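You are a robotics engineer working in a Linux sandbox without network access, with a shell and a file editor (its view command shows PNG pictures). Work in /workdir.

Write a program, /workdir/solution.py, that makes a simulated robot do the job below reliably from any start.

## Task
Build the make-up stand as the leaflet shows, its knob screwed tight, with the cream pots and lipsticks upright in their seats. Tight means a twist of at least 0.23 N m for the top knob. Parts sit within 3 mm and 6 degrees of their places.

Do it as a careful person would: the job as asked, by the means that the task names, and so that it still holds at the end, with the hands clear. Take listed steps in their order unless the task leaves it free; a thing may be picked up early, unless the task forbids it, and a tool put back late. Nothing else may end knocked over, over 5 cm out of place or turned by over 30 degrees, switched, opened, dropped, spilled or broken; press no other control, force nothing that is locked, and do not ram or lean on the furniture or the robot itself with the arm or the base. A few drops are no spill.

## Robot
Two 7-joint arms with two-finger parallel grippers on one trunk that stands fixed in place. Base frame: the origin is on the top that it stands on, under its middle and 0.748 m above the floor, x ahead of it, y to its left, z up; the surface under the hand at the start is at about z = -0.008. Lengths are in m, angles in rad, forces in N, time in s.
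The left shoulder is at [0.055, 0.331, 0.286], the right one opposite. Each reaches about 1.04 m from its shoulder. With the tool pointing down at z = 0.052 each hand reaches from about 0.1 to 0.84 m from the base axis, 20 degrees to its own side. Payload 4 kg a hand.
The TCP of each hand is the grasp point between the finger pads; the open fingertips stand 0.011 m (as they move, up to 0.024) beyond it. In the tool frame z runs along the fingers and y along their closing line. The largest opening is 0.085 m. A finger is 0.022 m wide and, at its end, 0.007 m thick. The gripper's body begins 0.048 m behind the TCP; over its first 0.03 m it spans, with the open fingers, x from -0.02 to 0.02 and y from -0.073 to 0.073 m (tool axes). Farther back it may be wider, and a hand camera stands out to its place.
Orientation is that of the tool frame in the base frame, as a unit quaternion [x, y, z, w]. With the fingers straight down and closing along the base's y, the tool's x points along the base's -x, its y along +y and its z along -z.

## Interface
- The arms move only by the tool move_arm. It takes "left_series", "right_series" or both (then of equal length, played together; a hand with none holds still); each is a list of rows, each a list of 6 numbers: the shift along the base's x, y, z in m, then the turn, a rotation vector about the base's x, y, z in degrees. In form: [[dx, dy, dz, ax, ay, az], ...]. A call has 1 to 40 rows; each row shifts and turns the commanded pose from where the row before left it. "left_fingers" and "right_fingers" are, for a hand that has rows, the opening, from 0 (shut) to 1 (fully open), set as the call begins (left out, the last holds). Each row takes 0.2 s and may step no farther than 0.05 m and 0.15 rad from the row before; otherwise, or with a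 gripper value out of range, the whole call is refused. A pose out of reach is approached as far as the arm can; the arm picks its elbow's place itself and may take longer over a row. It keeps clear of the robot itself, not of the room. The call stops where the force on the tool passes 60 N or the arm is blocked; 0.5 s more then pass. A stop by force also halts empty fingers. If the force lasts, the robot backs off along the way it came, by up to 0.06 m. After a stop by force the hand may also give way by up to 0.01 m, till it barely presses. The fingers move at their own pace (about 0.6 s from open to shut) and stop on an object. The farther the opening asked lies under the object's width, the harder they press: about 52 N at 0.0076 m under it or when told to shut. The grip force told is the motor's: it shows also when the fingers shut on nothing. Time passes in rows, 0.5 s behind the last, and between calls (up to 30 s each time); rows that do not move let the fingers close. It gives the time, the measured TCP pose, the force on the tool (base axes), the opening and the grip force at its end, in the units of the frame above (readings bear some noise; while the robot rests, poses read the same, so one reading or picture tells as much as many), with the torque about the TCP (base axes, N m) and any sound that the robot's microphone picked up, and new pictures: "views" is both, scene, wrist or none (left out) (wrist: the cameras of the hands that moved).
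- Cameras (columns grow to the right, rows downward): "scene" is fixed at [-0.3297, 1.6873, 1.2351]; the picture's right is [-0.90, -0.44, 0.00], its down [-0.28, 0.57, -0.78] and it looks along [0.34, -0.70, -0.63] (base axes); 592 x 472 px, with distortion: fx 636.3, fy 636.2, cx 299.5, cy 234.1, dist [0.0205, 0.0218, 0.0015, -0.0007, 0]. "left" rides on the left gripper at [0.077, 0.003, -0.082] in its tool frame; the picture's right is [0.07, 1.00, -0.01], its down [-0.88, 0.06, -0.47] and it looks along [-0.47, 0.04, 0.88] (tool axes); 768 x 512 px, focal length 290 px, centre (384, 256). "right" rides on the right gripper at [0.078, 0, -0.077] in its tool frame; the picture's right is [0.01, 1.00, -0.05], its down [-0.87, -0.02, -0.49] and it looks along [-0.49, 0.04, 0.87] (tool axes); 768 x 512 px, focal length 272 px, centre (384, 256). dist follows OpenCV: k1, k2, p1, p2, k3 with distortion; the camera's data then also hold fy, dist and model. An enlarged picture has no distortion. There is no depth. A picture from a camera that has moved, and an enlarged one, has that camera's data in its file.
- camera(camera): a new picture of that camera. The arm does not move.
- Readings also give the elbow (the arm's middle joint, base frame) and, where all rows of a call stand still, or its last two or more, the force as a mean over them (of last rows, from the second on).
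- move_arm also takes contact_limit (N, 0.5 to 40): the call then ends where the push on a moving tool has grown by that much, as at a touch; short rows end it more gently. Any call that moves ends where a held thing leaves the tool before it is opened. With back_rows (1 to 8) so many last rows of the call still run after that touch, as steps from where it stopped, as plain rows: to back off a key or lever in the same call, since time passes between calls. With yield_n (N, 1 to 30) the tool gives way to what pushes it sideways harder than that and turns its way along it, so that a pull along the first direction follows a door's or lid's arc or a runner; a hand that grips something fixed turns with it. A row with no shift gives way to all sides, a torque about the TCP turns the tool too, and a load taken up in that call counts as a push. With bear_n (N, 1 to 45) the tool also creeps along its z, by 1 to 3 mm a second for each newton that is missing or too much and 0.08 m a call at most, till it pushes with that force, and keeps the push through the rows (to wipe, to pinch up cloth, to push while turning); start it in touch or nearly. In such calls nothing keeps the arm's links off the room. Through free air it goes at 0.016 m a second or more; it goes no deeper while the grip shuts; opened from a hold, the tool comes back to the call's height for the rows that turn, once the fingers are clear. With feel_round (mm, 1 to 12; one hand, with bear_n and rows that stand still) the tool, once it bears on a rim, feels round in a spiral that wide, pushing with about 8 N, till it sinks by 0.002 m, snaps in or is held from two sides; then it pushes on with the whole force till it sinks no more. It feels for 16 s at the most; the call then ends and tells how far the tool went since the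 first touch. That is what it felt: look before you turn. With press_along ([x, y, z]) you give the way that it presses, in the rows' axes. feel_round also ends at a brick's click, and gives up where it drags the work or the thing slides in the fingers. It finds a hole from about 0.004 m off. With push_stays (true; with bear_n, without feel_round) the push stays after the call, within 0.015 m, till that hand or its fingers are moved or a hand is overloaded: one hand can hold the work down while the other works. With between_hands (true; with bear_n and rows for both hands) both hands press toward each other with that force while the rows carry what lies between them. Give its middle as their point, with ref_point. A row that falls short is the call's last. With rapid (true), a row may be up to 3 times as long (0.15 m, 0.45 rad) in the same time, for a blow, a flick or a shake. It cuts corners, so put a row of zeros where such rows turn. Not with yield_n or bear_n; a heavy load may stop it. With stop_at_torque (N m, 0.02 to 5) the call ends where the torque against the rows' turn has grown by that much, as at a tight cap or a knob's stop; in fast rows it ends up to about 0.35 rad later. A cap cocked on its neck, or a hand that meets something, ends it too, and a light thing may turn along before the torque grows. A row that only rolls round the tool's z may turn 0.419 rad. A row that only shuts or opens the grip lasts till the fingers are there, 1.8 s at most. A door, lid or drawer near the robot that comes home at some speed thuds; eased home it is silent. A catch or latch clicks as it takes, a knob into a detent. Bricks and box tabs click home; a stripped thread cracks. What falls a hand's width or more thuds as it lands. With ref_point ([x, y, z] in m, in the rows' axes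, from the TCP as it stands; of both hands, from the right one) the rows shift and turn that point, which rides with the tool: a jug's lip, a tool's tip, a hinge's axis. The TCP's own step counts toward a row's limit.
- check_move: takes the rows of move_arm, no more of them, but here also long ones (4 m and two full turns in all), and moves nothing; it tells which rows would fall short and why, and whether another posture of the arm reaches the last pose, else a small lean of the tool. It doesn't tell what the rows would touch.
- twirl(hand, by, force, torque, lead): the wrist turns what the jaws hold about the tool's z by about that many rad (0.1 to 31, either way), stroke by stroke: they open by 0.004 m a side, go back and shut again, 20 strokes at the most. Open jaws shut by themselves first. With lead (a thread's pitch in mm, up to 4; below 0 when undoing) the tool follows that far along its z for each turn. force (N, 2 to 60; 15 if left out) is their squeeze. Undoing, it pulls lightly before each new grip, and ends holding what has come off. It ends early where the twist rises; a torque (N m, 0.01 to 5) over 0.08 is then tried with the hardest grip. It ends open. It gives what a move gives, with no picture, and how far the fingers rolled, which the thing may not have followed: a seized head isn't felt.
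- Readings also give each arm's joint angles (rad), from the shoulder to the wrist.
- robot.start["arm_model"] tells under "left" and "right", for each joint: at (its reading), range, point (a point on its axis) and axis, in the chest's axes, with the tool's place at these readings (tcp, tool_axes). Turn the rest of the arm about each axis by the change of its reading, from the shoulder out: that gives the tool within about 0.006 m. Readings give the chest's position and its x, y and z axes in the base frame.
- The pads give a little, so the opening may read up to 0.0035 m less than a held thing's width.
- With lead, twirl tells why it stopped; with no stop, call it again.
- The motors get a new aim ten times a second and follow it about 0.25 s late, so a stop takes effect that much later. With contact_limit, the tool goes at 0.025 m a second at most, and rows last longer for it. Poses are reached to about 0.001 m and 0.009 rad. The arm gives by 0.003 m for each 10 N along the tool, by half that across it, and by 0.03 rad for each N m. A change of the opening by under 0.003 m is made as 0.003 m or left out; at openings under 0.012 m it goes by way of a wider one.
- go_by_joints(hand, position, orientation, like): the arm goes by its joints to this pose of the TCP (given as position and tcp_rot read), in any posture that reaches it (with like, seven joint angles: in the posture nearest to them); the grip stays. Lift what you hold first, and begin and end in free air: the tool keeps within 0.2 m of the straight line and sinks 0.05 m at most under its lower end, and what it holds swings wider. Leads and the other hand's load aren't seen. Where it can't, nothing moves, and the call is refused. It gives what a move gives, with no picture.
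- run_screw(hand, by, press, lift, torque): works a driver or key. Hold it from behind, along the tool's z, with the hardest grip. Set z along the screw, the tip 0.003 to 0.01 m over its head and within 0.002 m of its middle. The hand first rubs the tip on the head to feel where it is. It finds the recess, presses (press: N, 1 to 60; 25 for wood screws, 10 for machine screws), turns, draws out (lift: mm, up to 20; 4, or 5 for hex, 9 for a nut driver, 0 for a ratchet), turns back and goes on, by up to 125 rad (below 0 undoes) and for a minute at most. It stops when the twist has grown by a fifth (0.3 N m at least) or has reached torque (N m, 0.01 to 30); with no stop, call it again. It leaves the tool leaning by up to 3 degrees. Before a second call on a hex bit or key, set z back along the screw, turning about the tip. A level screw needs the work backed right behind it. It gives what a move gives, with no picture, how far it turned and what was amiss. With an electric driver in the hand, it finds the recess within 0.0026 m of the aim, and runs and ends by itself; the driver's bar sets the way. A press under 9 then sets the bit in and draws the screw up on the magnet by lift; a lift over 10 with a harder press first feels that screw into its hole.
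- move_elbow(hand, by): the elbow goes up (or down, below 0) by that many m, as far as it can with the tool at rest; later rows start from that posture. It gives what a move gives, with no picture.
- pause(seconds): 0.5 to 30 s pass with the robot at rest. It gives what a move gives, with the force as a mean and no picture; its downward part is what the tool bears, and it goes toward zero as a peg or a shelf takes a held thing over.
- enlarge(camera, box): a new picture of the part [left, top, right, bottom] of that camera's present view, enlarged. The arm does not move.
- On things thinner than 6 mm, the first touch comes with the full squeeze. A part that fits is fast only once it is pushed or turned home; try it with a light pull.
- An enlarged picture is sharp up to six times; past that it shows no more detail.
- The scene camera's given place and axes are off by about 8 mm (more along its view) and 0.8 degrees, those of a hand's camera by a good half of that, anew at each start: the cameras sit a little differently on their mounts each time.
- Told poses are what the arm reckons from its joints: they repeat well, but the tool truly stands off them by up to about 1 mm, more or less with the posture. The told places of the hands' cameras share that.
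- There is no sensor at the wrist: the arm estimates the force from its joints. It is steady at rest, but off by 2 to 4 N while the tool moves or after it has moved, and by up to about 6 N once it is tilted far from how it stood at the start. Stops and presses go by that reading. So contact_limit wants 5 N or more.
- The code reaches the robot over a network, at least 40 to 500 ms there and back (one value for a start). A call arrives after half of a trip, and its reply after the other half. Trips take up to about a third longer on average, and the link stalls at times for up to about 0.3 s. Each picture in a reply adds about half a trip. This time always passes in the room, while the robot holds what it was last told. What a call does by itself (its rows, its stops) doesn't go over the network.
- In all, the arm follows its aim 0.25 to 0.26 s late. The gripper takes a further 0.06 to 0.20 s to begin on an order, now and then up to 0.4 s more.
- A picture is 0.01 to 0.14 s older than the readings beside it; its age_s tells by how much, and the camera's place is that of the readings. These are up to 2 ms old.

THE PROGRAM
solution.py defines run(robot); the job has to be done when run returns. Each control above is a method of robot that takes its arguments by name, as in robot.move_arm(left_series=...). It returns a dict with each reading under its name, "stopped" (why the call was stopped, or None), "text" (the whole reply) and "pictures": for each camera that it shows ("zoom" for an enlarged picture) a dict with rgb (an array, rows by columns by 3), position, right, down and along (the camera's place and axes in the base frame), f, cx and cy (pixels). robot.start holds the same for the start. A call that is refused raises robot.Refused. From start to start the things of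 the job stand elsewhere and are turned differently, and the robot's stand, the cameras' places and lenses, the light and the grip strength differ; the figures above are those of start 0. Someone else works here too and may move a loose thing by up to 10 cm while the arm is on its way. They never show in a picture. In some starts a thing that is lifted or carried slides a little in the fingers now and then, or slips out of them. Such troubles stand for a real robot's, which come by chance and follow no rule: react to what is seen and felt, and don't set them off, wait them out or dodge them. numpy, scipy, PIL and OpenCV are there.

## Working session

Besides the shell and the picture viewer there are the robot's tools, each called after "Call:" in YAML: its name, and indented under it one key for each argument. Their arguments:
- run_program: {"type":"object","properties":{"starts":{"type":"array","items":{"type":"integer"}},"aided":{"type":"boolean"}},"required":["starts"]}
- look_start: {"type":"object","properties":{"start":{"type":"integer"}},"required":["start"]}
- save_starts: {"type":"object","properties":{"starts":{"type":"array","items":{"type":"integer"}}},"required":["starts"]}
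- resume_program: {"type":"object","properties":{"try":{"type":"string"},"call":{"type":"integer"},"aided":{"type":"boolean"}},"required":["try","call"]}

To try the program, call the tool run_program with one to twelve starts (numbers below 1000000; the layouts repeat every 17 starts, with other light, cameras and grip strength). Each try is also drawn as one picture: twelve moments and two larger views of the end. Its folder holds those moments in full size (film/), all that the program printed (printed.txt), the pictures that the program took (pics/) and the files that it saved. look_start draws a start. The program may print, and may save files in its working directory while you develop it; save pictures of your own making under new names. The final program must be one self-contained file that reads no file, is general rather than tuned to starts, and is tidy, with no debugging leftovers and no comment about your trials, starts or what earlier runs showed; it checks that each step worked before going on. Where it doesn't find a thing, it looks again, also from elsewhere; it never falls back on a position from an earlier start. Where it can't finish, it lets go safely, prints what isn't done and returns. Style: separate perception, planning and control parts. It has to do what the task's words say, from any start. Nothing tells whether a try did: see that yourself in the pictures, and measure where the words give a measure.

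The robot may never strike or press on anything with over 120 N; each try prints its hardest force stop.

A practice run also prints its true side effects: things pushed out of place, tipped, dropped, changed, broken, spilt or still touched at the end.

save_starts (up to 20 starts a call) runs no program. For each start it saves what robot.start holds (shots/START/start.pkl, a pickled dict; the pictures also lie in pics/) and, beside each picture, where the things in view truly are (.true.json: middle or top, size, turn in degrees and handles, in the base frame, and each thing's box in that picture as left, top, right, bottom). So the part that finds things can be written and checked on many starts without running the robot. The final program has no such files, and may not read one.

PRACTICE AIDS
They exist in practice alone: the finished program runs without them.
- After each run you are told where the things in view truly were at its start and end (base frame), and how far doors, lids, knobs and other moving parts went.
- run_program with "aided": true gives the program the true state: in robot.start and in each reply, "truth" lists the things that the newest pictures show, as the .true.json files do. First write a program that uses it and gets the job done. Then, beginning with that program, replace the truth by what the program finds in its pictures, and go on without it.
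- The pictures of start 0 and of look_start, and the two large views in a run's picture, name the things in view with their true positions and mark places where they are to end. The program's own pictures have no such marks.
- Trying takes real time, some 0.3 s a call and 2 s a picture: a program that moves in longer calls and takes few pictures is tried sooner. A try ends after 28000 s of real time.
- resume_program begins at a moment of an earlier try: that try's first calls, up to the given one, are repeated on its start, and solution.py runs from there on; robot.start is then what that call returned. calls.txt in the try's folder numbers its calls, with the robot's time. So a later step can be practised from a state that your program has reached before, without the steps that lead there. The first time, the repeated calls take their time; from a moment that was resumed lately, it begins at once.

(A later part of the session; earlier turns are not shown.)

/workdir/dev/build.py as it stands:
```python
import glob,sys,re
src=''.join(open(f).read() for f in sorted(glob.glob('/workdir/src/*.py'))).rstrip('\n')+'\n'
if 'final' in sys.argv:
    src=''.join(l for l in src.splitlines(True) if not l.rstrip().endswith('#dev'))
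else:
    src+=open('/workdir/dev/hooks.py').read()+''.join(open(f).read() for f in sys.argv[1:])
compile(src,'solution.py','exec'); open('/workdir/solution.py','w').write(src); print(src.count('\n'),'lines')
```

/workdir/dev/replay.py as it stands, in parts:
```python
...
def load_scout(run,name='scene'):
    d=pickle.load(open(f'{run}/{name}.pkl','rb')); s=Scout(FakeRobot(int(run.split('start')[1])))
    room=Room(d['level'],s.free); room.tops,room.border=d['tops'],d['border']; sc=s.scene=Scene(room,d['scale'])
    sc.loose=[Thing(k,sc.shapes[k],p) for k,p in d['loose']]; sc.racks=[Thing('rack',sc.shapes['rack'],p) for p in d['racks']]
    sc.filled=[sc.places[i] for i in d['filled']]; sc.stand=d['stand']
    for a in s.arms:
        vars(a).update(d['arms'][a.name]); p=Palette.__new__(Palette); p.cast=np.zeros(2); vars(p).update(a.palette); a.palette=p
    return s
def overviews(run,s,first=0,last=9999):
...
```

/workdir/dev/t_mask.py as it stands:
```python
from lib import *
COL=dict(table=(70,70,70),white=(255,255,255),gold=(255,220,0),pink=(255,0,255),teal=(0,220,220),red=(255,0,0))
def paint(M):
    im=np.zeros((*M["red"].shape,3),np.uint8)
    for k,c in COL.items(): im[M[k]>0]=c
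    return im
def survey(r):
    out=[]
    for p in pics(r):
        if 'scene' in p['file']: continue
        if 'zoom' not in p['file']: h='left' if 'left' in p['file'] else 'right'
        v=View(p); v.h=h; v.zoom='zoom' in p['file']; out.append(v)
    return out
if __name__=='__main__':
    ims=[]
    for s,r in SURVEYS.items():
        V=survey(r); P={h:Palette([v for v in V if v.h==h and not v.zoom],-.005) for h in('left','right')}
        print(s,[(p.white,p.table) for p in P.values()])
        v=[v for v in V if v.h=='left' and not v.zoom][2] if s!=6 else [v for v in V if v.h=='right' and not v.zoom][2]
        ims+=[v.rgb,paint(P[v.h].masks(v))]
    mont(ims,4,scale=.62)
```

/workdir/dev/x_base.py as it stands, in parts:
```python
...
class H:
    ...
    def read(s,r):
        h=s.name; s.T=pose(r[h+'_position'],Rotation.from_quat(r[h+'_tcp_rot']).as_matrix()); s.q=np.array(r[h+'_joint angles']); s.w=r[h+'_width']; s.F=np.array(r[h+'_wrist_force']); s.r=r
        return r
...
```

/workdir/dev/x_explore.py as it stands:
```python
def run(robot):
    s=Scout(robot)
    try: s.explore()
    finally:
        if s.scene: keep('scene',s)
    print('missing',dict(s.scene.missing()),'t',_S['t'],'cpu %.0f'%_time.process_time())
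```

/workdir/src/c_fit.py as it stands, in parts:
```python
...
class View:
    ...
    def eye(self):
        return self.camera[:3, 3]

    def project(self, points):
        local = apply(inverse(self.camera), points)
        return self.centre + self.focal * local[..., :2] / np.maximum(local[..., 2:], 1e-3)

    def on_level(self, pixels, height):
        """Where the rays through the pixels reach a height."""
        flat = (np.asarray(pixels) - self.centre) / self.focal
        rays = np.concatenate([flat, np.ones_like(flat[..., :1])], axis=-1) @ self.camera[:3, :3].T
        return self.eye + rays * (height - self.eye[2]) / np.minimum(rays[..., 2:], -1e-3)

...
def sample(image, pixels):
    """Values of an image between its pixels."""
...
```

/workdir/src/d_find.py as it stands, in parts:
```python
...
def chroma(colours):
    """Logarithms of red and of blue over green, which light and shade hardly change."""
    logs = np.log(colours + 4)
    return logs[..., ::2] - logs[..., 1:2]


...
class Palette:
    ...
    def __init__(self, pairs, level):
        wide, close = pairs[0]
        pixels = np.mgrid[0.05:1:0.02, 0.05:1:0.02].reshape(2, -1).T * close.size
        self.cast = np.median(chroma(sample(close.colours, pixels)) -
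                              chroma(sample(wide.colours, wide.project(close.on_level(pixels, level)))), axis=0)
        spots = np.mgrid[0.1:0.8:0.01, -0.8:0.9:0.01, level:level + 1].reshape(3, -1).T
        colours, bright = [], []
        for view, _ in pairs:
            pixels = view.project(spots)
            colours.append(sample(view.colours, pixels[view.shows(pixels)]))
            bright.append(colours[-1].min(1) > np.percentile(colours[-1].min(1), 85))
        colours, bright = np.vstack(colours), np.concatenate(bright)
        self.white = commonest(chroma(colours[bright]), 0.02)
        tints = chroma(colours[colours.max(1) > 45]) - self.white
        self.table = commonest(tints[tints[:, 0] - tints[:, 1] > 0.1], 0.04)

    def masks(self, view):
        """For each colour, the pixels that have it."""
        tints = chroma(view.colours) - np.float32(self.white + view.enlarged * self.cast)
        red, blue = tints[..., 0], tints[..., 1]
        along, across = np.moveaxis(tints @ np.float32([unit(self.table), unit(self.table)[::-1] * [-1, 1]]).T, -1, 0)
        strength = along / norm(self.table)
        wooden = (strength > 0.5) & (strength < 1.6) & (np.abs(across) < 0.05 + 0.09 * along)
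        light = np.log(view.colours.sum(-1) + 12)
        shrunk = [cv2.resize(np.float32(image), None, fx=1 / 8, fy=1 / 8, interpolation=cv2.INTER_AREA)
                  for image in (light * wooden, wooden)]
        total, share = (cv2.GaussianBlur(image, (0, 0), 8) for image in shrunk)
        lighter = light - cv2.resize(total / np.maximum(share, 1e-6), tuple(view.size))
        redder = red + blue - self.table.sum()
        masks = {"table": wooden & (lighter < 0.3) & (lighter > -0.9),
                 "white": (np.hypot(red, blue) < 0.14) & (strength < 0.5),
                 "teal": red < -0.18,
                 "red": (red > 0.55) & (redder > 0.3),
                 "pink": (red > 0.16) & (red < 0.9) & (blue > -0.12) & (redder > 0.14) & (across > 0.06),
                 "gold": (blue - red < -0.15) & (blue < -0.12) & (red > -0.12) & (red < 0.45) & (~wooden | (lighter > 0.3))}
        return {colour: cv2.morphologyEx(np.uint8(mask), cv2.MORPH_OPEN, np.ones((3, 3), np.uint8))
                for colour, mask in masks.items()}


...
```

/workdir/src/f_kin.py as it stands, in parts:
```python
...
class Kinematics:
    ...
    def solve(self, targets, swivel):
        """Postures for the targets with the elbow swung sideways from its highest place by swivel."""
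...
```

View /tmp/m.png

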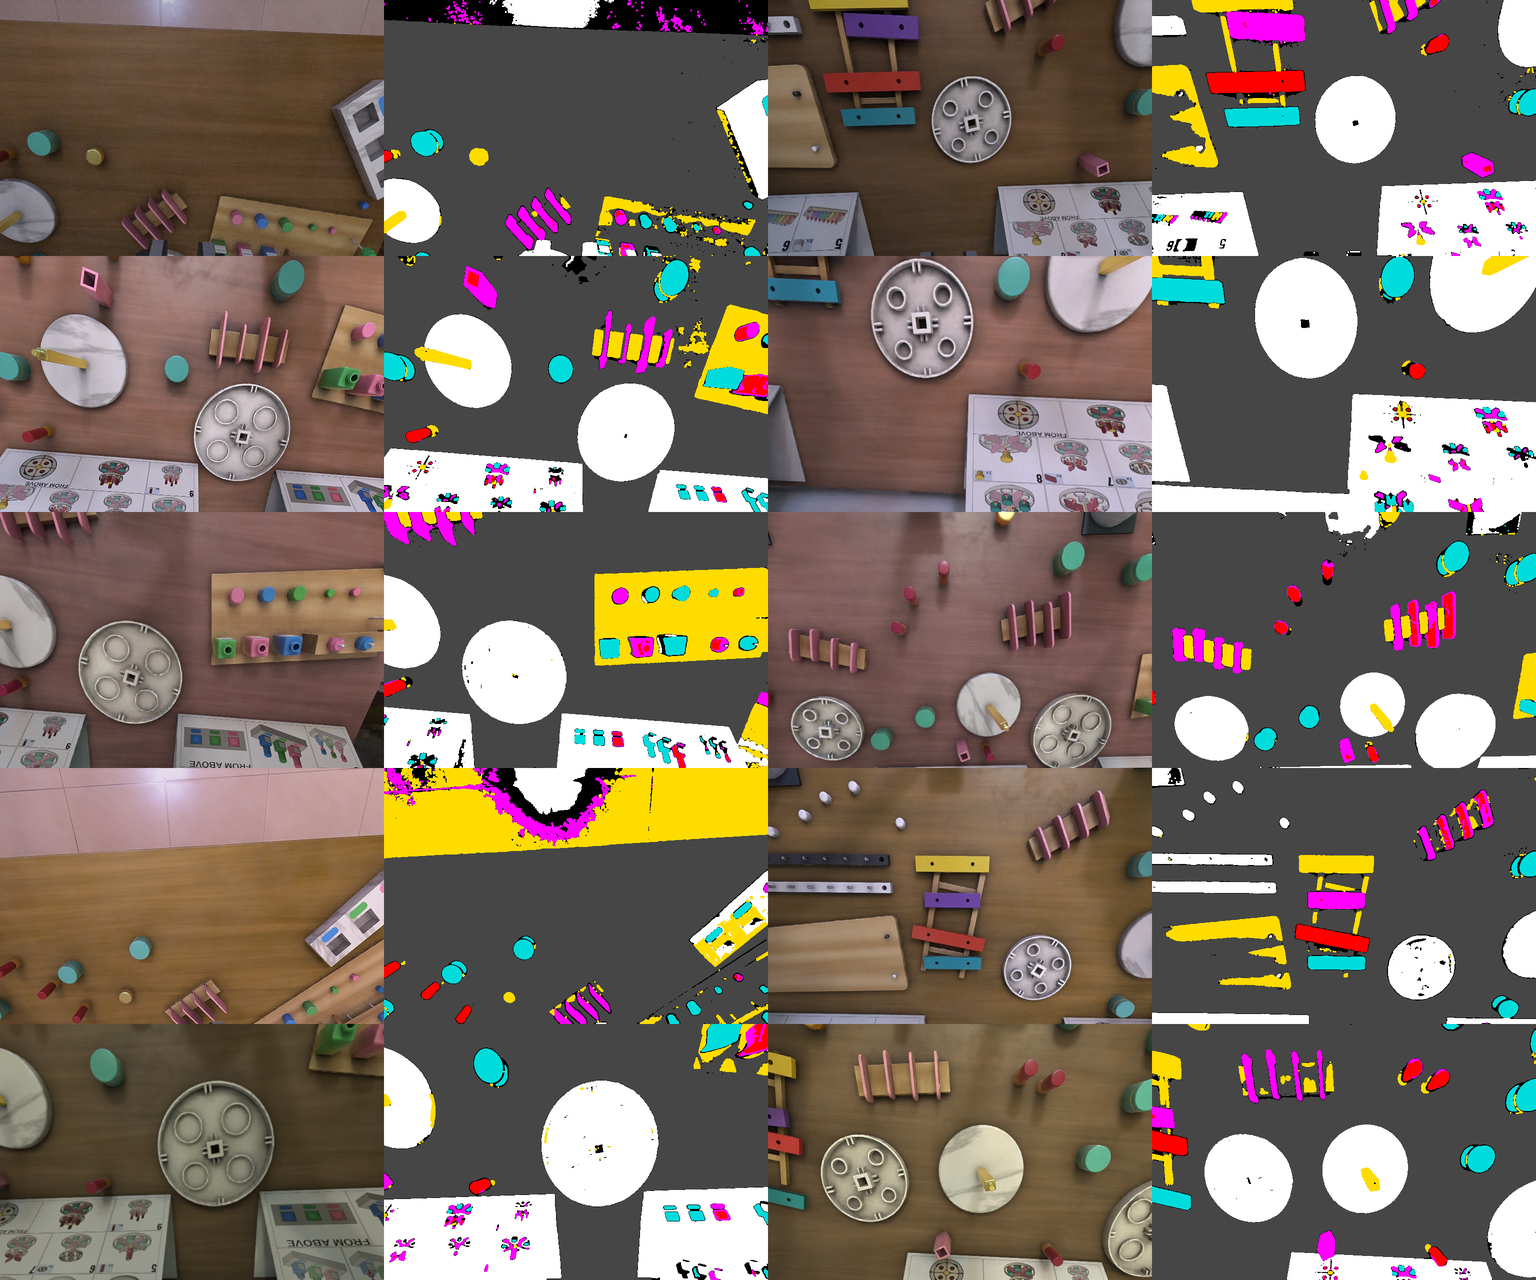

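```bash
cd /workdir && cat > /tmp/p.py <<'E'
import sys; sys.path.insert(0,'dev')
from replay import *
for st in (0,1,7,8,13):
    run='runs/021_start%d'%st; s=load_scout(run)
    V=overviews(run,s)
    for a in s.arms:
        for wide,close in [(w,z) for w,z in zip(V[::2],V[1::2]) if a.name in w.file][:2]:
            small=[cv2.resize(im,(54,36),interpolation=cv2.INTER_AREA).reshape(-1,3) for im in (close.colours,wide.colours[0:290,166:602])]
            ok=(small[0].min(1)>20)&(small[1].max(1)<245)&(small[0].max(1)<245)
            z,w=chroma(small[0][ok]),chroma(small[1][ok])
            X=np.c_[z,np.ones(len(z))]; M=np.linalg.lstsq(X,w-z,rcond=None)[0]
            print(st,a.name,M.ravel(),(w-z).std(0),(w-z-X@M).std(0))
E
python /tmp/p.py
```

```text
0 left [ 0.025  0.009 -0.011  0.04   0.032 -0.07 ] [0.011 0.015] [0.01  0.014]
0 left [ 0.018  0.005 -0.021  0.03   0.035 -0.073] [0.013 0.015] [0.012 0.014]
0 right [-0.01   0.123 -0.047 -0.086  0.024 -0.021] [0.015 0.04 ] [0.011 0.015]
1 left [-0.02   0.115 -0.049 -0.112 -0.011 -0.003] [0.012 0.029] [0.01  0.009]
1 left [-0.028  0.111 -0.044 -0.134 -0.009 -0.005] [0.016 0.033] [0.015 0.012]
1 right [ 0.064  0.063 -0.034 -0.052 -0.003  0.046] [0.019 0.018] [0.011 0.008]
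1 right [ 0.025  0.086 -0.038 -0.079 -0.001  0.048] [0.014 0.022] [0.013 0.011]
7 left [-0.03  -0.079  0.032  0.028  0.013  0.017] [0.012 0.016] [0.011 0.011]
7 left [-0.013 -0.083 -0.005  0.012  0.012  0.015] [0.011 0.014] [0.011 0.008]
7 right [-0.049 -0.065  0.    -0.036  0.082  0.012] [0.014 0.014] [0.012 0.009]
7 right [-0.057 -0.084  0.005 -0.006  0.081  0.016] [0.016 0.016] [0.013 0.011]
8 left [ 0.18   0.075 -0.023  0.221 -0.04  -0.09 ] [0.023 0.053] [0.009 0.014]
8 left [ 0.201  0.083 -0.023  0.251 -0.039 -0.084] [0.031 0.052] [0.009 0.017]
8 right [ 0.135  0.102 -0.024  0.119 -0.044 -0.009] [0.026 0.031] [0.015 0.019]
13 left [ 0.119  0.121 -0.04   0.079  0.104  0.029] [0.021 0.017] [0.009 0.01 ]
13 left [ 0.099  0.104 -0.059  0.058  0.101  0.028] [0.022 0.014] [0.012 0.011]
13 right [ 0.005  0.123 -0.052 -0.067  0.08   0.067] [0.014 0.025] [0.012 0.011]
13 right [ 0.012  0.104 -0.042 -0.091  0.082  0.068] [0.01 0.02] [0.009 0.01 ]
```

```bash
cd /workdir && python - <<'E'
p='src/d_find.py'; s=open(p).read()
old=s[s.index("        pixels = np.mgrid[0.05:1:0.02"):s.index("        spots = np.mgrid[0.1:0.8:0.01")]
new='''        pixels = np.mgrid[0.02:1:0.005, 0.02:1:0.005].T * close.size
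        near, far = (cv2.blur(sample(view.colours, spots), (5, 5)).reshape(-1, 3)
                     for view, spots in ((close, pixels), (wide, wide.project(close.on_level(pixels, level)))))
        lit = (near.min(1) > 20) & (np.maximum(near, far).max(1) < 245)
        terms = np.c_[chroma(near[lit]), np.ones(lit.sum())]
        self.cast = np.linalg.solve(terms.T @ terms + 5 * np.eye(3), terms.T @ (chroma(near[lit]) - chroma(far[lit])))
'''
s=s.replace(old,new)
s=s.replace('''        tints = chroma(view.colours) - np.float32(self.white + view.enlarged * self.cast)
''','''        tints = chroma(view.colours)
        tints = np.float32(tints - self.white - view.enlarged * (tints @ self.cast[:2] + self.cast[2]))
''')
open(p,'w').write(s)
E
sed -i 's/p.cast=np.zeros(2)/p.cast=np.zeros((3,2))/' dev/replay.py; python dev/build.py dev/x_explore.py
```

```text
1806 lines
```

Call:
run_program:
  starts: [2,3,4,5,6,9,10,11,13,14,15,16]
  aided: true

```text
start 2: the program ran to its end; ended at 174 s after 72 calls; force stops 0; side effects: none; picture: runs/022_start2/film.png
truly, at the start (base frame, m): stand foot middle [0.227, 0.114, 0.086], turned 70.0 degrees; large tier middle [0.445, 0.51, 0.015], turned -99.0 degrees; small tier middle [0.464, -0.076, 0.015], turned -77.0 degrees; square sleeve middle [0.314, 0.281, 0.039], turned -38.0 degrees; long divider middle [0.213, 0.577, 0.027], turned -3.0 degrees; long divider middle [0.211, 0.54, 0.027], turned -3.0 degrees; long divider middle [0.209, 0.502, 0.027], turned -3.0 degrees; long divider middle [0.207, 0.465, 0.027], turned -3.0 degrees; short divider middle [0.294, -0.039, 0.023], turned -29.0 degrees; short divider middle [0.276, -0.072, 0.023], turned -29.0 degrees; short divider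 middle [0.258, -0.105, 0.023], turned -29.0 degrees; short divider middle [0.24, -0.138, 0.023], turned -29.0 degrees; cream pot middle [0.303, 0.351, 0.019], turned -108.0 degrees; lipstick middle [0.502, 0.129, 0.037], turned -131.0 degrees; cream pot middle [0.16, 0.398, 0.019], turned 91.0 degrees; lipstick middle [0.398, 0.178, 0.037], turned 149.0 degrees
truly, at the end (base frame, m): stand foot middle [0.227, 0.114, 0.086], turned 70.0 degrees; large tier middle [0.445, 0.51, 0.015], turned -99.0 degrees; small tier middle [0.464, -0.076, 0.015], turned -77.0 degrees; square sleeve middle [0.314, 0.281, 0.039], turned -38.0 degrees; long divider middle [0.213, 0.577, 0.027], turned -3.0 degrees; long divider middle [0.211, 0.54, 0.027], turned -3.0 degrees; long divider middle [0.209, 0.502, 0.027], turned -3.0 degrees; long divider middle [0.207, 0.465, 0.027], turned -3.0 degrees; short divider middle [0.294, -0.039, 0.023], turned -29.0 degrees; short divider middle [0.276, -0.072, 0.023], turned -29.0 degrees; short divider middle [0.258, -0.105, 0.023], turned -29.0 degrees; short divider middle [0.24, -0.138, 0.023], turned -29.0 degrees; cream pot middle [0.303, 0.351, 0.019], turned -108.0 degrees; lipstick middle [0.502, 0.129, 0.037], turned -131.0 degrees; cream pot middle [0.16, 0.398, 0.019], turned 91.0 degrees; lipstick middle [0.398, 0.178, 0.037], turned 149.0 degrees
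missing {} t 172.7 cpu 26

start 3: the program crashed; ended at 66 s after 30 calls; force stops 0; side effects: none; picture: runs/022_start3/film.png
truly, at the start (base frame, m): stand foot middle [0.264, 0.111, 0.081], turned -16.0 degrees; large tier middle [0.489, 0.365, 0.008], turned -94.0 degrees; small tier middle [0.453, -0.255, 0.008], turned 160.0 degrees; square sleeve middle [0.25, -0.072, 0.032], turned -90.0 degrees; long divider middle [0.264, 0.36, 0.019], turned 15.0 degrees; long divider middle [0.274, 0.322, 0.019], turned 15.0 degrees; long divider middle [0.284, 0.285, 0.019], turned 15.0 degrees; long divider middle [0.293, 0.247, 0.019], turned 15.0 degrees; short divider middle [0.25, -0.156, 0.015], turned 18.0 degrees; short divider middle [0.253, -0.196, 0.015], turned 18.0 degrees; short divider middle [0.274, -0.23, 0.015], turned 18.0 degrees; short divider middle [0.286, -0.267, 0.015], turned 18.0 degrees; cream pot middle [0.468, 0.176, 0.012], turned -96.0 degrees; lipstick middle [0.35, -0.036, 0.03], turned -159.0 degrees; cream pot middle [0.154, 0.305, 0.012], turned -91.0 degrees; lipstick middle [0.409, 0.011, 0.03], turned -59.0 degrees
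truly, at the end (base frame, m): stand foot middle [0.264, 0.111, 0.081], turned -16.0 degrees; large tier middle [0.489, 0.365, 0.008], turned -94.0 degrees; small tier middle [0.453, -0.255, 0.008], turned 160.0 degrees; square sleeve middle [0.25, -0.072, 0.032], turned -90.0 degrees; long divider middle [0.264, 0.36, 0.019], turned 15.0 degrees; long divider middle [0.274, 0.322, 0.019], turned 15.0 degrees; long divider middle [0.284, 0.285, 0.019], turned 15.0 degrees; long divider middle [0.293, 0.247, 0.019], turned 15.0 degrees; short divider middle [0.25, -0.156, 0.015], turned 18.0 degrees; short divider middle [0.253, -0.196, 0.015], turned 18.0 degrees; short divider middle [0.274, -0.23, 0.015], turned 18.0 degrees; short divider middle [0.286, -0.267, 0.015], turned 18.0 degrees; cream pot middle [0.468, 0.176, 0.012], turned -96.0 degrees; lipstick middle [0.35, -0.036, 0.03], turned -159.0 degrees; cream pot middle [0.154, 0.305, 0.012], turned -91.0 degrees; lipstick middle [0.409, 0.011, 0.03], turned -59.0 degrees
Traceback (most recent call last):
  File "solution.py", line 1803, in run
    try: s.explore()
         ~~~~~~~~~^^
  File "solution.py", line 1692, in explore
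    self._calibrate(arm, tiers, calibration)
    ~~~~~~~~~~~~~~~^^^^^^^^^^^^^^^^^^^^^^^^^
  File "solution.py", line 1751, in _calibrate
    self.go([option], LOOKING_WIDTH)
    ~~~~~~~^^^^^^^^^^^^^^^^^^^^^^^^^
  File "solution.py", line 1653, in go
    raise NoRoute("no arm can get to where it is needed")
<run_path>.NoRoute: no arm can get to where it is needed

start 4: the program ran to its end; ended at 151 s after 69 calls; force stops 0; side effects: none; picture: runs/022_start4/film.png
truly, at the start (base frame, m): stand foot middle [0.311, -0.014, 0.08], turned -73.0 degrees; large tier middle [0.47, 0.3, 0.013], turned -97.0 degrees; small tier middle [0.536, -0.294, 0.013], turned -65.0 degrees; square sleeve middle [0.515, -0.132, 0.035], turned -7.0 degrees; long divider middle [0.38, -0.343, 0.023], turned 159.0 degrees; long divider middle [0.299, 0.284, 0.023], turned -9.0 degrees; long divider middle [0.287, 0.25, 0.023], turned -10.0 degrees; long divider middle [0.305, 0.32, 0.023], turned 171.0 degrees; short divider middle [0.404, -0.276, 0.02], turned -20.0 degrees; short divider middle [0.392, -0.309, 0.02], turned -20.0 degrees; short divider middle [0.289, 0.214, 0.02], turned -8.0 degrees; short divider middle [0.359, -0.373, 0.02], turned -21.0 degrees; cream pot middle [0.18, 0.079, 0.017], turned -48.0 degrees; lipstick middle [0.126, 0.127, 0.033], turned 157.0 degrees; cream pot middle [0.499, -0.067, 0.017], turned -179.0 degrees; lipstick middle [0.229, -0.199, 0.033], turned 141.0 degrees
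truly, at the end (base frame, m): stand foot middle [0.311, -0.014, 0.08], turned -73.0 degrees; large tier middle [0.47, 0.3, 0.013], turned -97.0 degrees; small tier middle [0.536, -0.294, 0.013], turned -65.0 degrees; square sleeve middle [0.515, -0.132, 0.035], turned -7.0 degrees; long divider middle [0.38, -0.343, 0.023], turned 159.0 degrees; long divider middle [0.299, 0.284, 0.023], turned -9.0 degrees; long divider middle [0.287, 0.25, 0.023], turned -10.0 degrees; long divider middle [0.305, 0.32, 0.023], turned 171.0 degrees; short divider middle [0.404, -0.276, 0.02], turned -20.0 degrees; short divider middle [0.392, -0.309, 0.02], turned -20.0 degrees; short divider middle [0.289, 0.214, 0.02], turned -8.0 degrees; short divider middle [0.359, -0.373, 0.02], turned -21.0 degrees; cream pot middle [0.18, 0.079, 0.017], turned -48.0 degrees; lipstick middle [0.126, 0.127, 0.033], turned 157.0 degrees; cream pot middle [0.499, -0.067, 0.017], turned -179.0 degrees; lipstick middle [0.229, -0.199, 0.033], turned 141.0 degrees
missing {} t 150.3 cpu 28

start 5: the program ran to its end; ended at 336 s after 180 calls; force stops 0; side effects: none; picture: runs/022_start5/film.png
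truly, at the start (base frame, m): stand foot middle [0.373, 0.157, 0.076], turned -152.0 degrees; large tier middle [0.477, 0.443, 0.007], turned -76.0 degrees; small tier middle [0.456, -0.109, 0.007], turned 178.0 degrees; square sleeve middle [0.162, -0.147, 0.03], turned 87.0 degrees; long divider middle [0.289, 0.497, 0.018], turned -12.0 degrees; long divider middle [0.313, -0.121, 0.018], turned 1.0 degrees; long divider middle [0.273, 0.426, 0.018], turned -15.0 degrees; long divider middle [0.312, -0.193, 0.018], turned 1.0 degrees; short divider middle [0.313, -0.085, 0.014], turned -1.0 degrees; short divider middle [0.312, -0.157, 0.014], turned 179.0 degrees; short divider middle [0.276, 0.462, 0.014], turned 165.0 degrees; short divider middle [0.259, 0.392, 0.014], turned -15.0 degrees; cream pot middle [0.225, -0.004, 0.011], turned -87.0 degrees; lipstick middle [0.21, -0.05, 0.028], turned 83.0 degrees; cream pot middle [0.194, 0.199, 0.011], turned -106.0 degrees; lipstick middle [0.115, -0.104, 0.028], turned 99.0 degrees
truly, at the end (base frame, m): stand foot middle [0.373, 0.157, 0.076], turned -152.0 degrees; large tier middle [0.477, 0.443, 0.007], turned -76.0 degrees; small tier middle [0.456, -0.109, 0.007], turned 178.0 degrees; square sleeve middle [0.162, -0.147, 0.03], turned 87.0 degrees; long divider middle [0.289, 0.497, 0.018], turned -12.0 degrees; long divider middle [0.313, -0.121, 0.018], turned 1.0 degrees; long divider middle [0.273, 0.426, 0.018], turned -15.0 degrees; long divider middle [0.312, -0.193, 0.018], turned 1.0 degrees; short divider middle [0.313, -0.085, 0.014], turned -1.0 degrees; short divider middle [0.312, -0.157, 0.014], turned 179.0 degrees; short divider middle [0.276, 0.462, 0.014], turned 165.0 degrees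; short divider middle [0.259, 0.392, 0.014], turned -15.0 degrees; cream pot middle [0.225, -0.004, 0.011], turned -87.0 degrees; lipstick middle [0.21, -0.05, 0.028], turned 83.0 degrees; cream pot middle [0.194, 0.199, 0.011], turned -106.0 degrees; lipstick middle [0.115, -0.104, 0.028], turned 99.0 degrees
missing {} t 335.6 cpu 67

start 6: the program ran to its end; ended at 159 s after 73 calls; force stops 0; side effects: none; picture: runs/022_start6/film.png
truly, at the start (base frame, m): stand foot middle [0.313, -0.161, 0.077], turned 120.0 degrees; large tier middle [0.69, -0.314, 0.009], turned -52.0 degrees; small tier middle [0.278, 0.145, 0.009], turned -128.0 degrees; square sleeve middle [0.327, -0.37, 0.031], turned 80.0 degrees; long divider middle [0.097, 0.058, 0.02], turned 46.0 degrees; long divider middle [0.124, 0.034, 0.02], turned 48.0 degrees; long divider middle [0.153, 0.014, 0.02], turned 47.0 degrees; long divider middle [0.431, -0.355, 0.02], turned 9.0 degrees; short divider middle [0.171, -0.02, 0.016], turned 47.0 degrees; short divider middle [0.441, -0.389, 0.016], turned 8.0 degrees; short divider middle [0.446, -0.425, 0.016], turned 8.0 degrees; short divider middle [0.448, -0.461, 0.016], turned 10.0 degrees; cream pot middle [0.517, -0.194, 0.013], turned -176.0 degrees; lipstick middle [0.194, -0.21, 0.03], turned 110.0 degrees; cream pot middle [0.356, -0.009, 0.013], turned 158.0 degrees; lipstick middle [0.526, -0.133, 0.03], turned -29.0 degrees
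truly, at the end (base frame, m): stand foot middle [0.313, -0.161, 0.077], turned 120.0 degrees; large tier middle [0.69, -0.314, 0.009], turned -52.0 degrees; small tier middle [0.278, 0.145, 0.009], turned -128.0 degrees; square sleeve middle [0.327, -0.37, 0.031], turned 80.0 degrees; long divider middle [0.097, 0.058, 0.02], turned 46.0 degrees; long divider middle [0.124, 0.034, 0.02], turned 48.0 degrees; long divider middle [0.153, 0.014, 0.02], turned 47.0 degrees; long divider middle [0.431, -0.355, 0.02], turned 9.0 degrees; short divider middle [0.171, -0.02, 0.016], turned 47.0 degrees; short divider middle [0.441, -0.389, 0.016], turned 8.0 degrees; short divider middle [0.446, -0.425, 0.016], turned 8.0 degrees; short divider middle [0.448, -0.461, 0.016], turned 10.0 degrees; cream pot middle [0.517, -0.194, 0.013], turned -176.0 degrees; lipstick middle [0.194, -0.21, 0.03], turned 110.0 degrees; cream pot middle [0.356, -0.009, 0.013], turned 158.0 degrees; lipstick middle [0.526, -0.133, 0.03], turned -29.0 degrees
missing {} t 158.7 cpu 29

start 9: the program ran to its end; ended at 166 s after 68 calls; force stops 0; side effects: none; picture: runs/022_start9/film.png
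truly, at the start (base frame, m): stand foot middle [0.33, 0.121, 0.068], turned -58.0 degrees; large tier middle [0.477, 0.322, 0.004], turned -96.0 degrees; small tier middle [0.369, -0.307, 0.004], turned -66.0 degrees; square sleeve middle [0.136, -0.216, 0.025], turned 114.0 degrees; long divider middle [0.219, -0.236, 0.015], turned -7.0 degrees; long divider middle [0.207, -0.269, 0.015], turned 174.0 degrees; long divider middle [0.323, 0.315, 0.015], turned 2.0 degrees; long divider middle [0.199, -0.335, 0.015], turned -7.0 degrees; short divider middle [0.311, 0.382, 0.011], turned 1.0 degrees; short divider middle [0.322, 0.349, 0.011], turned -179.0 degrees; short divider middle [0.209, -0.303, 0.011], turned -8.0 degrees; short divider middle [0.324, 0.281, 0.011], turned 1.0 degrees; cream pot middle [0.135, -0.124, 0.008], turned -33.0 degrees; lipstick middle [0.267, -0.079, 0.024], turned 69.0 degrees; cream pot middle [0.415, -0.082, 0.008], turned -11.0 degrees; lipstick middle [0.191, 0.176, 0.024], turned -2.0 degrees
truly, at the end (base frame, m): stand foot middle [0.33, 0.121, 0.068], turned -58.0 degrees; large tier middle [0.477, 0.322, 0.004], turned -96.0 degrees; small tier middle [0.369, -0.307, 0.004], turned -66.0 degrees; square sleeve middle [0.136, -0.216, 0.025], turned 114.0 degrees; long divider middle [0.219, -0.236, 0.015], turned -7.0 degrees; long divider middle [0.207, -0.269, 0.015], turned 174.0 degrees; long divider middle [0.323, 0.315, 0.015], turned 2.0 degrees; long divider middle [0.199, -0.335, 0.015], turned -7.0 degrees; short divider middle [0.311, 0.382, 0.011], turned 1.0 degrees; short divider middle [0.322, 0.349, 0.011], turned -179.0 degrees; short divider middle [0.209, -0.303, 0.011], turned -8.0 degrees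; short divider middle [0.324, 0.281, 0.011], turned 1.0 degrees; cream pot middle [0.135, -0.124, 0.008], turned -33.0 degrees; lipstick middle [0.267, -0.079, 0.024], turned 69.0 degrees; cream pot middle [0.415, -0.082, 0.008], turned -11.0 degrees; lipstick middle [0.191, 0.176, 0.024], turned -2.0 degrees
missing {} t 165.0 cpu 25

start 10: the program ran to its end; ended at 314 s after 176 calls; force stops 0; side effects: none; picture: runs/022_start10/film.png
truly, at the start (base frame, m): stand foot middle [0.292, 0.115, 0.074], turned -75.0 degrees; large tier middle [0.55, 0.442, 0.008], turned -96.0 degrees; small tier middle [0.427, -0.161, 0.008], turned 117.0 degrees; square sleeve middle [0.117, 0.26, 0.03], turned 179.0 degrees; long divider middle [0.378, 0.451, 0.019], turned -6.0 degrees; long divider middle [0.375, 0.416, 0.019], turned -6.0 degrees; long divider middle [0.137, -0.172, 0.019], turned 147.0 degrees; long divider middle [0.156, -0.142, 0.019], turned -33.0 degrees; short divider middle [0.193, -0.084, 0.015], turned -33.0 degrees; short divider middle [0.18, -0.116, 0.015], turned -34.0 degrees; short divider middle [0.367, 0.347, 0.015], turned -6.0 degrees; short divider middle [0.371, 0.382, 0.015], turned 174.0 degrees; cream pot middle [0.099, 0.141, 0.012], turned 8.0 degrees; lipstick middle [0.443, 0.2, 0.029], turned -1.0 degrees; cream pot middle [0.23, 0.504, 0.012], turned -144.0 degrees; lipstick middle [0.455, 0.101, 0.029], turned 25.0 degrees
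truly, at the end (base frame, m): stand foot middle [0.292, 0.115, 0.074], turned -75.0 degrees; large tier middle [0.55, 0.442, 0.008], turned -96.0 degrees; small tier middle [0.427, -0.161, 0.008], turned 117.0 degrees; square sleeve middle [0.117, 0.26, 0.03], turned 179.0 degrees; long divider middle [0.378, 0.451, 0.019], turned -6.0 degrees; long divider middle [0.375, 0.416, 0.019], turned -6.0 degrees; long divider middle [0.137, -0.172, 0.019], turned 147.0 degrees; long divider middle [0.156, -0.142, 0.019], turned -33.0 degrees; short divider middle [0.193, -0.084, 0.015], turned -33.0 degrees; short divider middle [0.18, -0.116, 0.015], turned -34.0 degrees; short divider middle [0.367, 0.347, 0.015], turned -6.0 degrees; short divider middle [0.371, 0.382, 0.015], turned 174.0 degrees; cream pot middle [0.099, 0.141, 0.012], turned 8.0 degrees; lipstick middle [0.443, 0.2, 0.029], turned -1.0 degrees; cream pot middle [0.23, 0.504, 0.012], turned -144.0 degrees; lipstick middle [0.455, 0.101, 0.029], turned 25.0 degrees
missing {} t 313.3 cpu 67

start 11: the program ran to its end; ended at 252 s after 124 calls; force stops 0; side effects: none; picture: runs/022_start11/film.png
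truly, at the start (base frame, m): stand foot middle [0.289, -0.036, 0.073], turned -117.0 degrees; large tier middle [0.476, 0.206, 0.007], turned -91.0 degrees; small tier middle [0.547, -0.404, 0.007], turned 80.0 degrees; square sleeve middle [0.324, -0.163, 0.029], turned 176.0 degrees; long divider middle [0.272, -0.342, 0.017], turned -5.0 degrees; long divider middle [0.281, -0.308, 0.017], turned 177.0 degrees; long divider middle [0.311, 0.194, 0.017], turned -5.0 degrees; long divider middle [0.325, 0.263, 0.017], turned -3.0 degrees; short divider middle [0.281, -0.238, 0.014], turned -5.0 degrees; short divider middle [0.278, -0.273, 0.014], turned -5.0 degrees; short divider middle [0.314, 0.229, 0.014], turned 175.0 degrees; short divider middle [0.308, 0.159, 0.014], turned -5.0 degrees; lipstick middle [0.387, -0.158, 0.027], turned -124.0 degrees; cream pot middle [0.424, 0.058, 0.011], turned -46.0 degrees; lipstick middle [0.356, -0.289, 0.027], turned -143.0 degrees; cream pot middle [0.44, -0.161, 0.011], turned 123.0 degrees
truly, at the end (base frame, m): stand foot middle [0.289, -0.036, 0.073], turned -117.0 degrees; large tier middle [0.476, 0.206, 0.007], turned -91.0 degrees; small tier middle [0.547, -0.404, 0.007], turned 80.0 degrees; square sleeve middle [0.324, -0.163, 0.029], turned 176.0 degrees; long divider middle [0.272, -0.342, 0.017], turned -5.0 degrees; long divider middle [0.281, -0.308, 0.017], turned 177.0 degrees; long divider middle [0.311, 0.194, 0.017], turned -5.0 degrees; long divider middle [0.325, 0.263, 0.017], turned -3.0 degrees; short divider middle [0.281, -0.238, 0.014], turned -5.0 degrees; short divider middle [0.278, -0.273, 0.014], turned -5.0 degrees; short divider middle [0.314, 0.229, 0.014], turned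 175.0 degrees; short divider middle [0.308, 0.159, 0.014], turned -5.0 degrees; cream pot middle [0.099, 0.131, 0.011], turned 155.0 degrees; lipstick middle [0.387, -0.158, 0.027], turned -124.0 degrees; cream pot middle [0.424, 0.058, 0.011], turned -46.0 degrees; lipstick middle [0.356, -0.289, 0.027], turned -143.0 degrees
missing {} t 251.7 cpu 50

start 13: the program ran to its end; ended at 212 s after 108 calls; force stops 0; side effects: none; picture: runs/022_start13/film.png
truly, at the start (base frame, m): stand foot middle [0.358, -0.029, 0.082], turned 15.0 degrees; large tier middle [0.456, 0.356, 0.009], turned -83.0 degrees; small tier middle [0.387, -0.25, 0.009], turned -74.0 degrees; square sleeve middle [0.501, -0.096, 0.033], turned 119.0 degrees; long divider middle [0.211, 0.426, 0.02], turned -5.0 degrees; long divider middle [0.207, 0.388, 0.02], turned -5.0 degrees; long divider middle [0.204, 0.349, 0.02], turned -5.0 degrees; long divider middle [0.201, 0.311, 0.02], turned -5.0 degrees; short divider middle [0.211, -0.116, 0.016], turned 6.0 degrees; short divider middle [0.215, -0.154, 0.016], turned 6.0 degrees; short divider middle [0.216, -0.194, 0.016], turned 6.0 degrees; short divider middle [0.223, -0.231, 0.016], turned 6.0 degrees; cream pot middle [0.321, 0.175, 0.013], turned 58.0 degrees; lipstick middle [0.201, 0.023, 0.031], turned -28.0 degrees; cream pot middle [0.218, 0.231, 0.013], turned 106.0 degrees; lipstick middle [0.212, 0.065, 0.031], turned -76.0 degrees
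truly, at the end (base frame, m): stand foot middle [0.358, -0.029, 0.082], turned 15.0 degrees; large tier middle [0.456, 0.356, 0.009], turned -83.0 degrees; small tier middle [0.387, -0.25, 0.009], turned -74.0 degrees; square sleeve middle [0.501, -0.096, 0.033], turned 119.0 degrees; long divider middle [0.211, 0.426, 0.02], turned -5.0 degrees; long divider middle [0.207, 0.388, 0.02], turned -5.0 degrees; long divider middle [0.204, 0.349, 0.02], turned -5.0 degrees; long divider middle [0.201, 0.311, 0.02], turned -5.0 degrees; short divider middle [0.211, -0.116, 0.016], turned 6.0 degrees; short divider middle [0.215, -0.154, 0.016], turned 6.0 degrees; short divider middle [0.216, -0.194, 0.016], turned 6.0 degrees; short divider middle [0.223, -0.231, 0.016], turned 6.0 degrees; cream pot middle [0.321, 0.175, 0.013], turned 58.0 degrees; lipstick middle [0.201, 0.023, 0.031], turned -28.0 degrees; cream pot middle [0.218, 0.231, 0.013], turned 106.0 degrees; lipstick middle [0.212, 0.065, 0.031], turned -76.0 degrees
missing {} t 211.7 cpu 35

start 14: the program ran to its end; ended at 172 s after 77 calls; force stops 0; side effects: none; picture: runs/022_start14/film.png
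truly, at the start (base frame, m): stand foot middle [0.256, -0.138, 0.075], turned 168.0 degrees; large tier middle [0.497, -0.494, 0.012], turned -97.0 degrees; small tier middle [0.481, 0.148, 0.012], turned -175.0 degrees; square sleeve middle [0.223, -0.256, 0.033], turned -137.0 degrees; long divider middle [0.213, 0.204, 0.022], turned 33.0 degrees; long divider middle [0.224, 0.172, 0.022], turned 32.0 degrees; long divider middle [0.249, 0.148, 0.022], turned 33.0 degrees; long divider middle [0.268, 0.121, 0.022], turned 33.0 degrees; short divider middle [0.303, -0.357, 0.019], turned 12.0 degrees; short divider middle [0.31, -0.389, 0.019], turned 12.0 degrees; short divider middle [0.316, -0.422, 0.019], turned 12.0 degrees; short divider middle [0.323, -0.454, 0.019], turned 12.0 degrees; cream pot middle [0.386, -0.181, 0.016], turned 66.0 degrees; lipstick middle [0.458, -0.274, 0.032], turned 11.0 degrees; cream pot middle [0.172, -0.402, 0.016], turned -89.0 degrees; lipstick middle [0.091, -0.186, 0.032], turned -150.0 degrees
truly, at the end (base frame, m): stand foot middle [0.256, -0.138, 0.075], turned 168.0 degrees; large tier middle [0.497, -0.494, 0.012], turned -97.0 degrees; small tier middle [0.481, 0.148, 0.012], turned -175.0 degrees; square sleeve middle [0.223, -0.256, 0.033], turned -137.0 degrees; long divider middle [0.213, 0.204, 0.022], turned 33.0 degrees; long divider middle [0.224, 0.172, 0.022], turned 32.0 degrees; long divider middle [0.249, 0.148, 0.022], turned 33.0 degrees; long divider middle [0.268, 0.121, 0.022], turned 33.0 degrees; short divider middle [0.303, -0.357, 0.019], turned 12.0 degrees; short divider middle [0.31, -0.389, 0.019], turned 12.0 degrees; short divider middle [0.316, -0.422, 0.019], turned 12.0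 degrees; short divider middle [0.323, -0.454, 0.019], turned 12.0 degrees; cream pot middle [0.386, -0.181, 0.016], turned 66.0 degrees; lipstick middle [0.458, -0.274, 0.032], turned 11.0 degrees; cream pot middle [0.172, -0.402, 0.016], turned -89.0 degrees; lipstick middle [0.091, -0.186, 0.032], turned -150.0 degrees
missing {} t 171.1 cpu 31

start 15: the program ran to its end; ended at 144 s after 70 calls; force stops 0; side effects: none; picture: runs/022_start15/film.png
truly, at the start (base frame, m): stand foot middle [0.306, -0.056, 0.071], turned -100.0 degrees; large tier middle [0.522, 0.184, 0.007], turned -106.0 degrees; small tier middle [0.389, -0.406, 0.007], turned -132.0 degrees; square sleeve middle [0.397, -0.278, 0.028], turned 171.0 degrees; long divider middle [0.207, -0.278, 0.017], turned -165.0 degrees; long divider middle [0.198, -0.245, 0.017], turned -165.0 degrees; long divider middle [0.368, 0.252, 0.017], turned -13.0 degrees; short divider middle [0.189, -0.212, 0.013], turned 15.0 degrees; short divider middle [0.355, 0.221, 0.013], turned 168.0 degrees; short divider middle [0.216, -0.311, 0.013], turned -165.0 degrees; cream pot middle [0.231, 0.159, 0.011], turned -24.0 degrees; lipstick middle [0.132, -0.182, 0.027], turned 107.0 degrees; cream pot middle [0.107, 0.123, 0.011], turned 172.0 degrees; lipstick middle [0.266, -0.387, 0.027], turned -8.0 degrees; cream pot middle [0.244, 0.053, 0.011], turned 114.0 degrees; lipstick middle [0.099, -0.116, 0.027], turned 72.0 degrees
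truly, at the end (base frame, m): stand foot middle [0.306, -0.056, 0.071], turned -100.0 degrees; large tier middle [0.522, 0.184, 0.007], turned -106.0 degrees; small tier middle [0.389, -0.406, 0.007], turned -132.0 degrees; square sleeve middle [0.397, -0.278, 0.028], turned 171.0 degrees; long divider middle [0.207, -0.278, 0.017], turned -165.0 degrees; long divider middle [0.198, -0.245, 0.017], turned -165.0 degrees; long divider middle [0.368, 0.252, 0.017], turned -13.0 degrees; long divider middle [0.34, 0.154, 0.017], turned -12.0 degrees; short divider middle [0.189, -0.212, 0.013], turned 15.0 degrees; short divider middle [0.355, 0.221, 0.013], turned 168.0 degrees; short divider middle [0.216, -0.311, 0.013], turned -165.0 degrees; short divider middle [0.337, 0.19, 0.013], turned -12.0 degrees; cream pot middle [0.231, 0.159, 0.011], turned -24.0 degrees; lipstick middle [0.132, -0.182, 0.027], turned 107.0 degrees; cream pot middle [0.107, 0.123, 0.011], turned 172.0 degrees; lipstick middle [0.266, -0.387, 0.027], turned -8.0 degrees
missing {} t 142.9 cpu 30

start 16: the program ran to its end; ended at 170 s after 81 calls; force stops 0; side effects: none; picture: runs/022_start16/film.png
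truly, at the start (base frame, m): stand foot middle [0.333, 0.455, 0.075], turned 88.0 degrees; large tier middle [0.508, 0.11, 0.008], turned -89.0 degrees; small tier middle [0.56, 0.718, 0.008], turned -81.0 degrees; square sleeve middle [0.462, 0.368, 0.03], turned -148.0 degrees; long divider middle [0.382, 0.784, 0.019], turned -35.0 degrees; long divider middle [0.362, 0.755, 0.019], turned -35.0 degrees; long divider middle [0.301, 0.168, 0.019], turned 172.0 degrees; long divider middle [0.305, 0.238, 0.019], turned 172.0 degrees; short divider middle [0.3, 0.203, 0.015], turned -8.0 degrees; short divider middle [0.298, 0.274, 0.015], turned 173.0 degrees; short divider middle [0.322, 0.698, 0.015], turned -35.0 degrees; short divider middle [0.331, 0.734, 0.015], turned 146.0 degrees; cream pot middle [0.479, 0.533, 0.012], turned 26.0 degrees; lipstick middle [0.447, 0.476, 0.028], turned 54.0 degrees; cream pot middle [0.185, 0.557, 0.012], turned -136.0 degrees; lipstick middle [0.088, 0.186, 0.028], turned 11.0 degrees
truly, at the end (base frame, m): stand foot middle [0.333, 0.455, 0.075], turned 88.0 degrees; large tier middle [0.508, 0.11, 0.008], turned -89.0 degrees; small tier middle [0.56, 0.718, 0.008], turned -81.0 degrees; square sleeve middle [0.462, 0.368, 0.03], turned -148.0 degrees; long divider middle [0.382, 0.784, 0.019], turned -35.0 degrees; long divider middle [0.362, 0.755, 0.019], turned -35.0 degrees; long divider middle [0.301, 0.168, 0.019], turned 172.0 degrees; long divider middle [0.305, 0.238, 0.019], turned 172.0 degrees; short divider middle [0.3, 0.203, 0.015], turned -8.0 degrees; short divider middle [0.298, 0.274, 0.015], turned 173.0 degrees; short divider middle [0.322, 0.698, 0.015], turned -35.0 degrees; short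 divider middle [0.331, 0.734, 0.015], turned 146.0 degrees; cream pot middle [0.479, 0.533, 0.012], turned 26.0 degrees; lipstick middle [0.447, 0.476, 0.028], turned 54.0 degrees; cream pot middle [0.185, 0.557, 0.012], turned -136.0 degrees; lipstick middle [0.088, 0.186, 0.028], turned 11.0 degrees
missing {} t 169.0 cpu 31
```

```bash
cd /workdir && tail -n 8 runs/022_start3/log.txt | cut -c1-200; for s in 5 10 11 13; do echo == $s; grep search runs/022_start$s/log.txt | cut -c1-130 | awk 'NR%5==0'; grep found runs/022_start$s/log.txt | tail -n 2; done
```

```text
  48.6   7.0 FIT 005 cal large tier q 0.95 w 0.94 n 1774 [-0.5  0.2  0.  -0.   0.  -0. ]
  53.8   7.1    . l [481.4 368.5 135.3] F [1.3, 0.7, -0.3] w 13.9 g 0.1 Mz -0.09 
  53.8   7.9 FIT 006 cal large tier q 0.96 w 0.93 n 1775 [-0.1 -0.   0.   0.1  0.   0. ]
  58.7   8.0    . l [450.7 428.5 245.4] F [0.5, 0.4, 0.6] w 13.9 g 0.1 Mz -0.09 
  58.7   9.0 FIT 007 cal large tier q 0.97 w 0.95 n 2041 [-0.   0.3  0.2  0.   0.   0. ]
  58.7   9.0 calibrated left 7 {'left': np.float64(0.43060840243823345)} 1.077870056698269 -0.008372979280066768 [-1.089  4.472 -5.04   0.565 -2.242  1.192]
  65.4   9.2    . l [200.1 572.4 456. ] F [1.6, 0.6, -0.3] w 13.9 g 0.1 Mz -0.20 
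  65.4   9.4 no route right [-0.474 -0.073  0.053  1.452  0.001  1.759  0.004] [ 0.443 -0.144  0.005  2.315  0.326  0.596  2.469]
== 5
 145.1  29.2 search 16 {'lipstick': 2} 0 31
 168.6  35.7 search 26 {'lipstick': 2} 0 46
 202.2  41.2 search 36 {'lipstick': 2} 0 56
 225.7  46.5 search 46 {'lipstick': 2} 0 66
 285.4  53.4 search 56 {'lipstick': 2} 0 86
 306.8  59.9 search 66 {'lipstick': 2} 0 94
 335.6  66.7 search 76 {'lipstick': 2} 0 96
 335.6  66.8 found lipstick [ 0.209 -0.052  0.027] yaw 127 tilt 0.1 [np.float64(0.57)]
 335.6  66.8 found lipstick [0.225 0.121 0.028] yaw 117 tilt 0.6 [np.float64(0.56)]
== 10
 139.8  27.0 search 12 {'lipstick': 1} 5 17
 162.3  34.1 search 22 {'lipstick': 1} 0 23
 185.6  41.2 search 32 {'lipstick': 1} 0 29
 210.4  47.3 search 42 {'lipstick': 1} 0 34
 247.0  54.1 search 52 {'lipstick': 1} 0 44
 276.1  60.4 search 62 {'lipstick': 1} 0 47
 313.3  67.1 search 72 {'lipstick': 1} 0 47
 313.3  67.3 found pot [0.23  0.503 0.015] yaw 75 tilt 0.4 [np.float64(0.73)]
 313.3  67.3 found lipstick [0.306 0.308 0.029] yaw 145 tilt 0.5 [np.float64(0.62)]
== 11
 139.6  26.0 search 14 {'foot': 1, 'large tier': 1, 'long divider': 2, 'pot': 2, 'short divider': 1, 'knob': 1, 'lipstick': 1} 0 6
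 180.2  33.7 search 24 {'foot': 1} 0 10
 222.4  40.3 search 34 {'foot': 1} 0 12
 247.3  48.1 search 44 {'foot': 1} 0 16
 251.7  50.4 found lipstick [ 0.387 -0.159  0.028] yaw 134 tilt 0.7 [np.float64(0.71)]
 251.7  50.4 found lipstick [ 0.429 -0.212  0.027] yaw 100 tilt 0.5 [np.float64(0.62)]
== 13
 119.7  22.1 search 12 {'pot': 2, 'knob': 1, 'lipstick': 1} 4 34
 152.9  27.7 search 22 {'knob': 1, 'lipstick': 1} 0 81
 187.7  33.2 search 32 {'knob': 1, 'lipstick': 1} 0 131
 211.7  34.9 found lipstick [0.511 0.131 0.031] yaw 86 tilt 0.5 [np.float64(0.78)]
 211.7  34.9 found lipstick [ 0.11  -0.166  0.033] yaw 99 tilt 0.6 [np.float64(0.74)]
```

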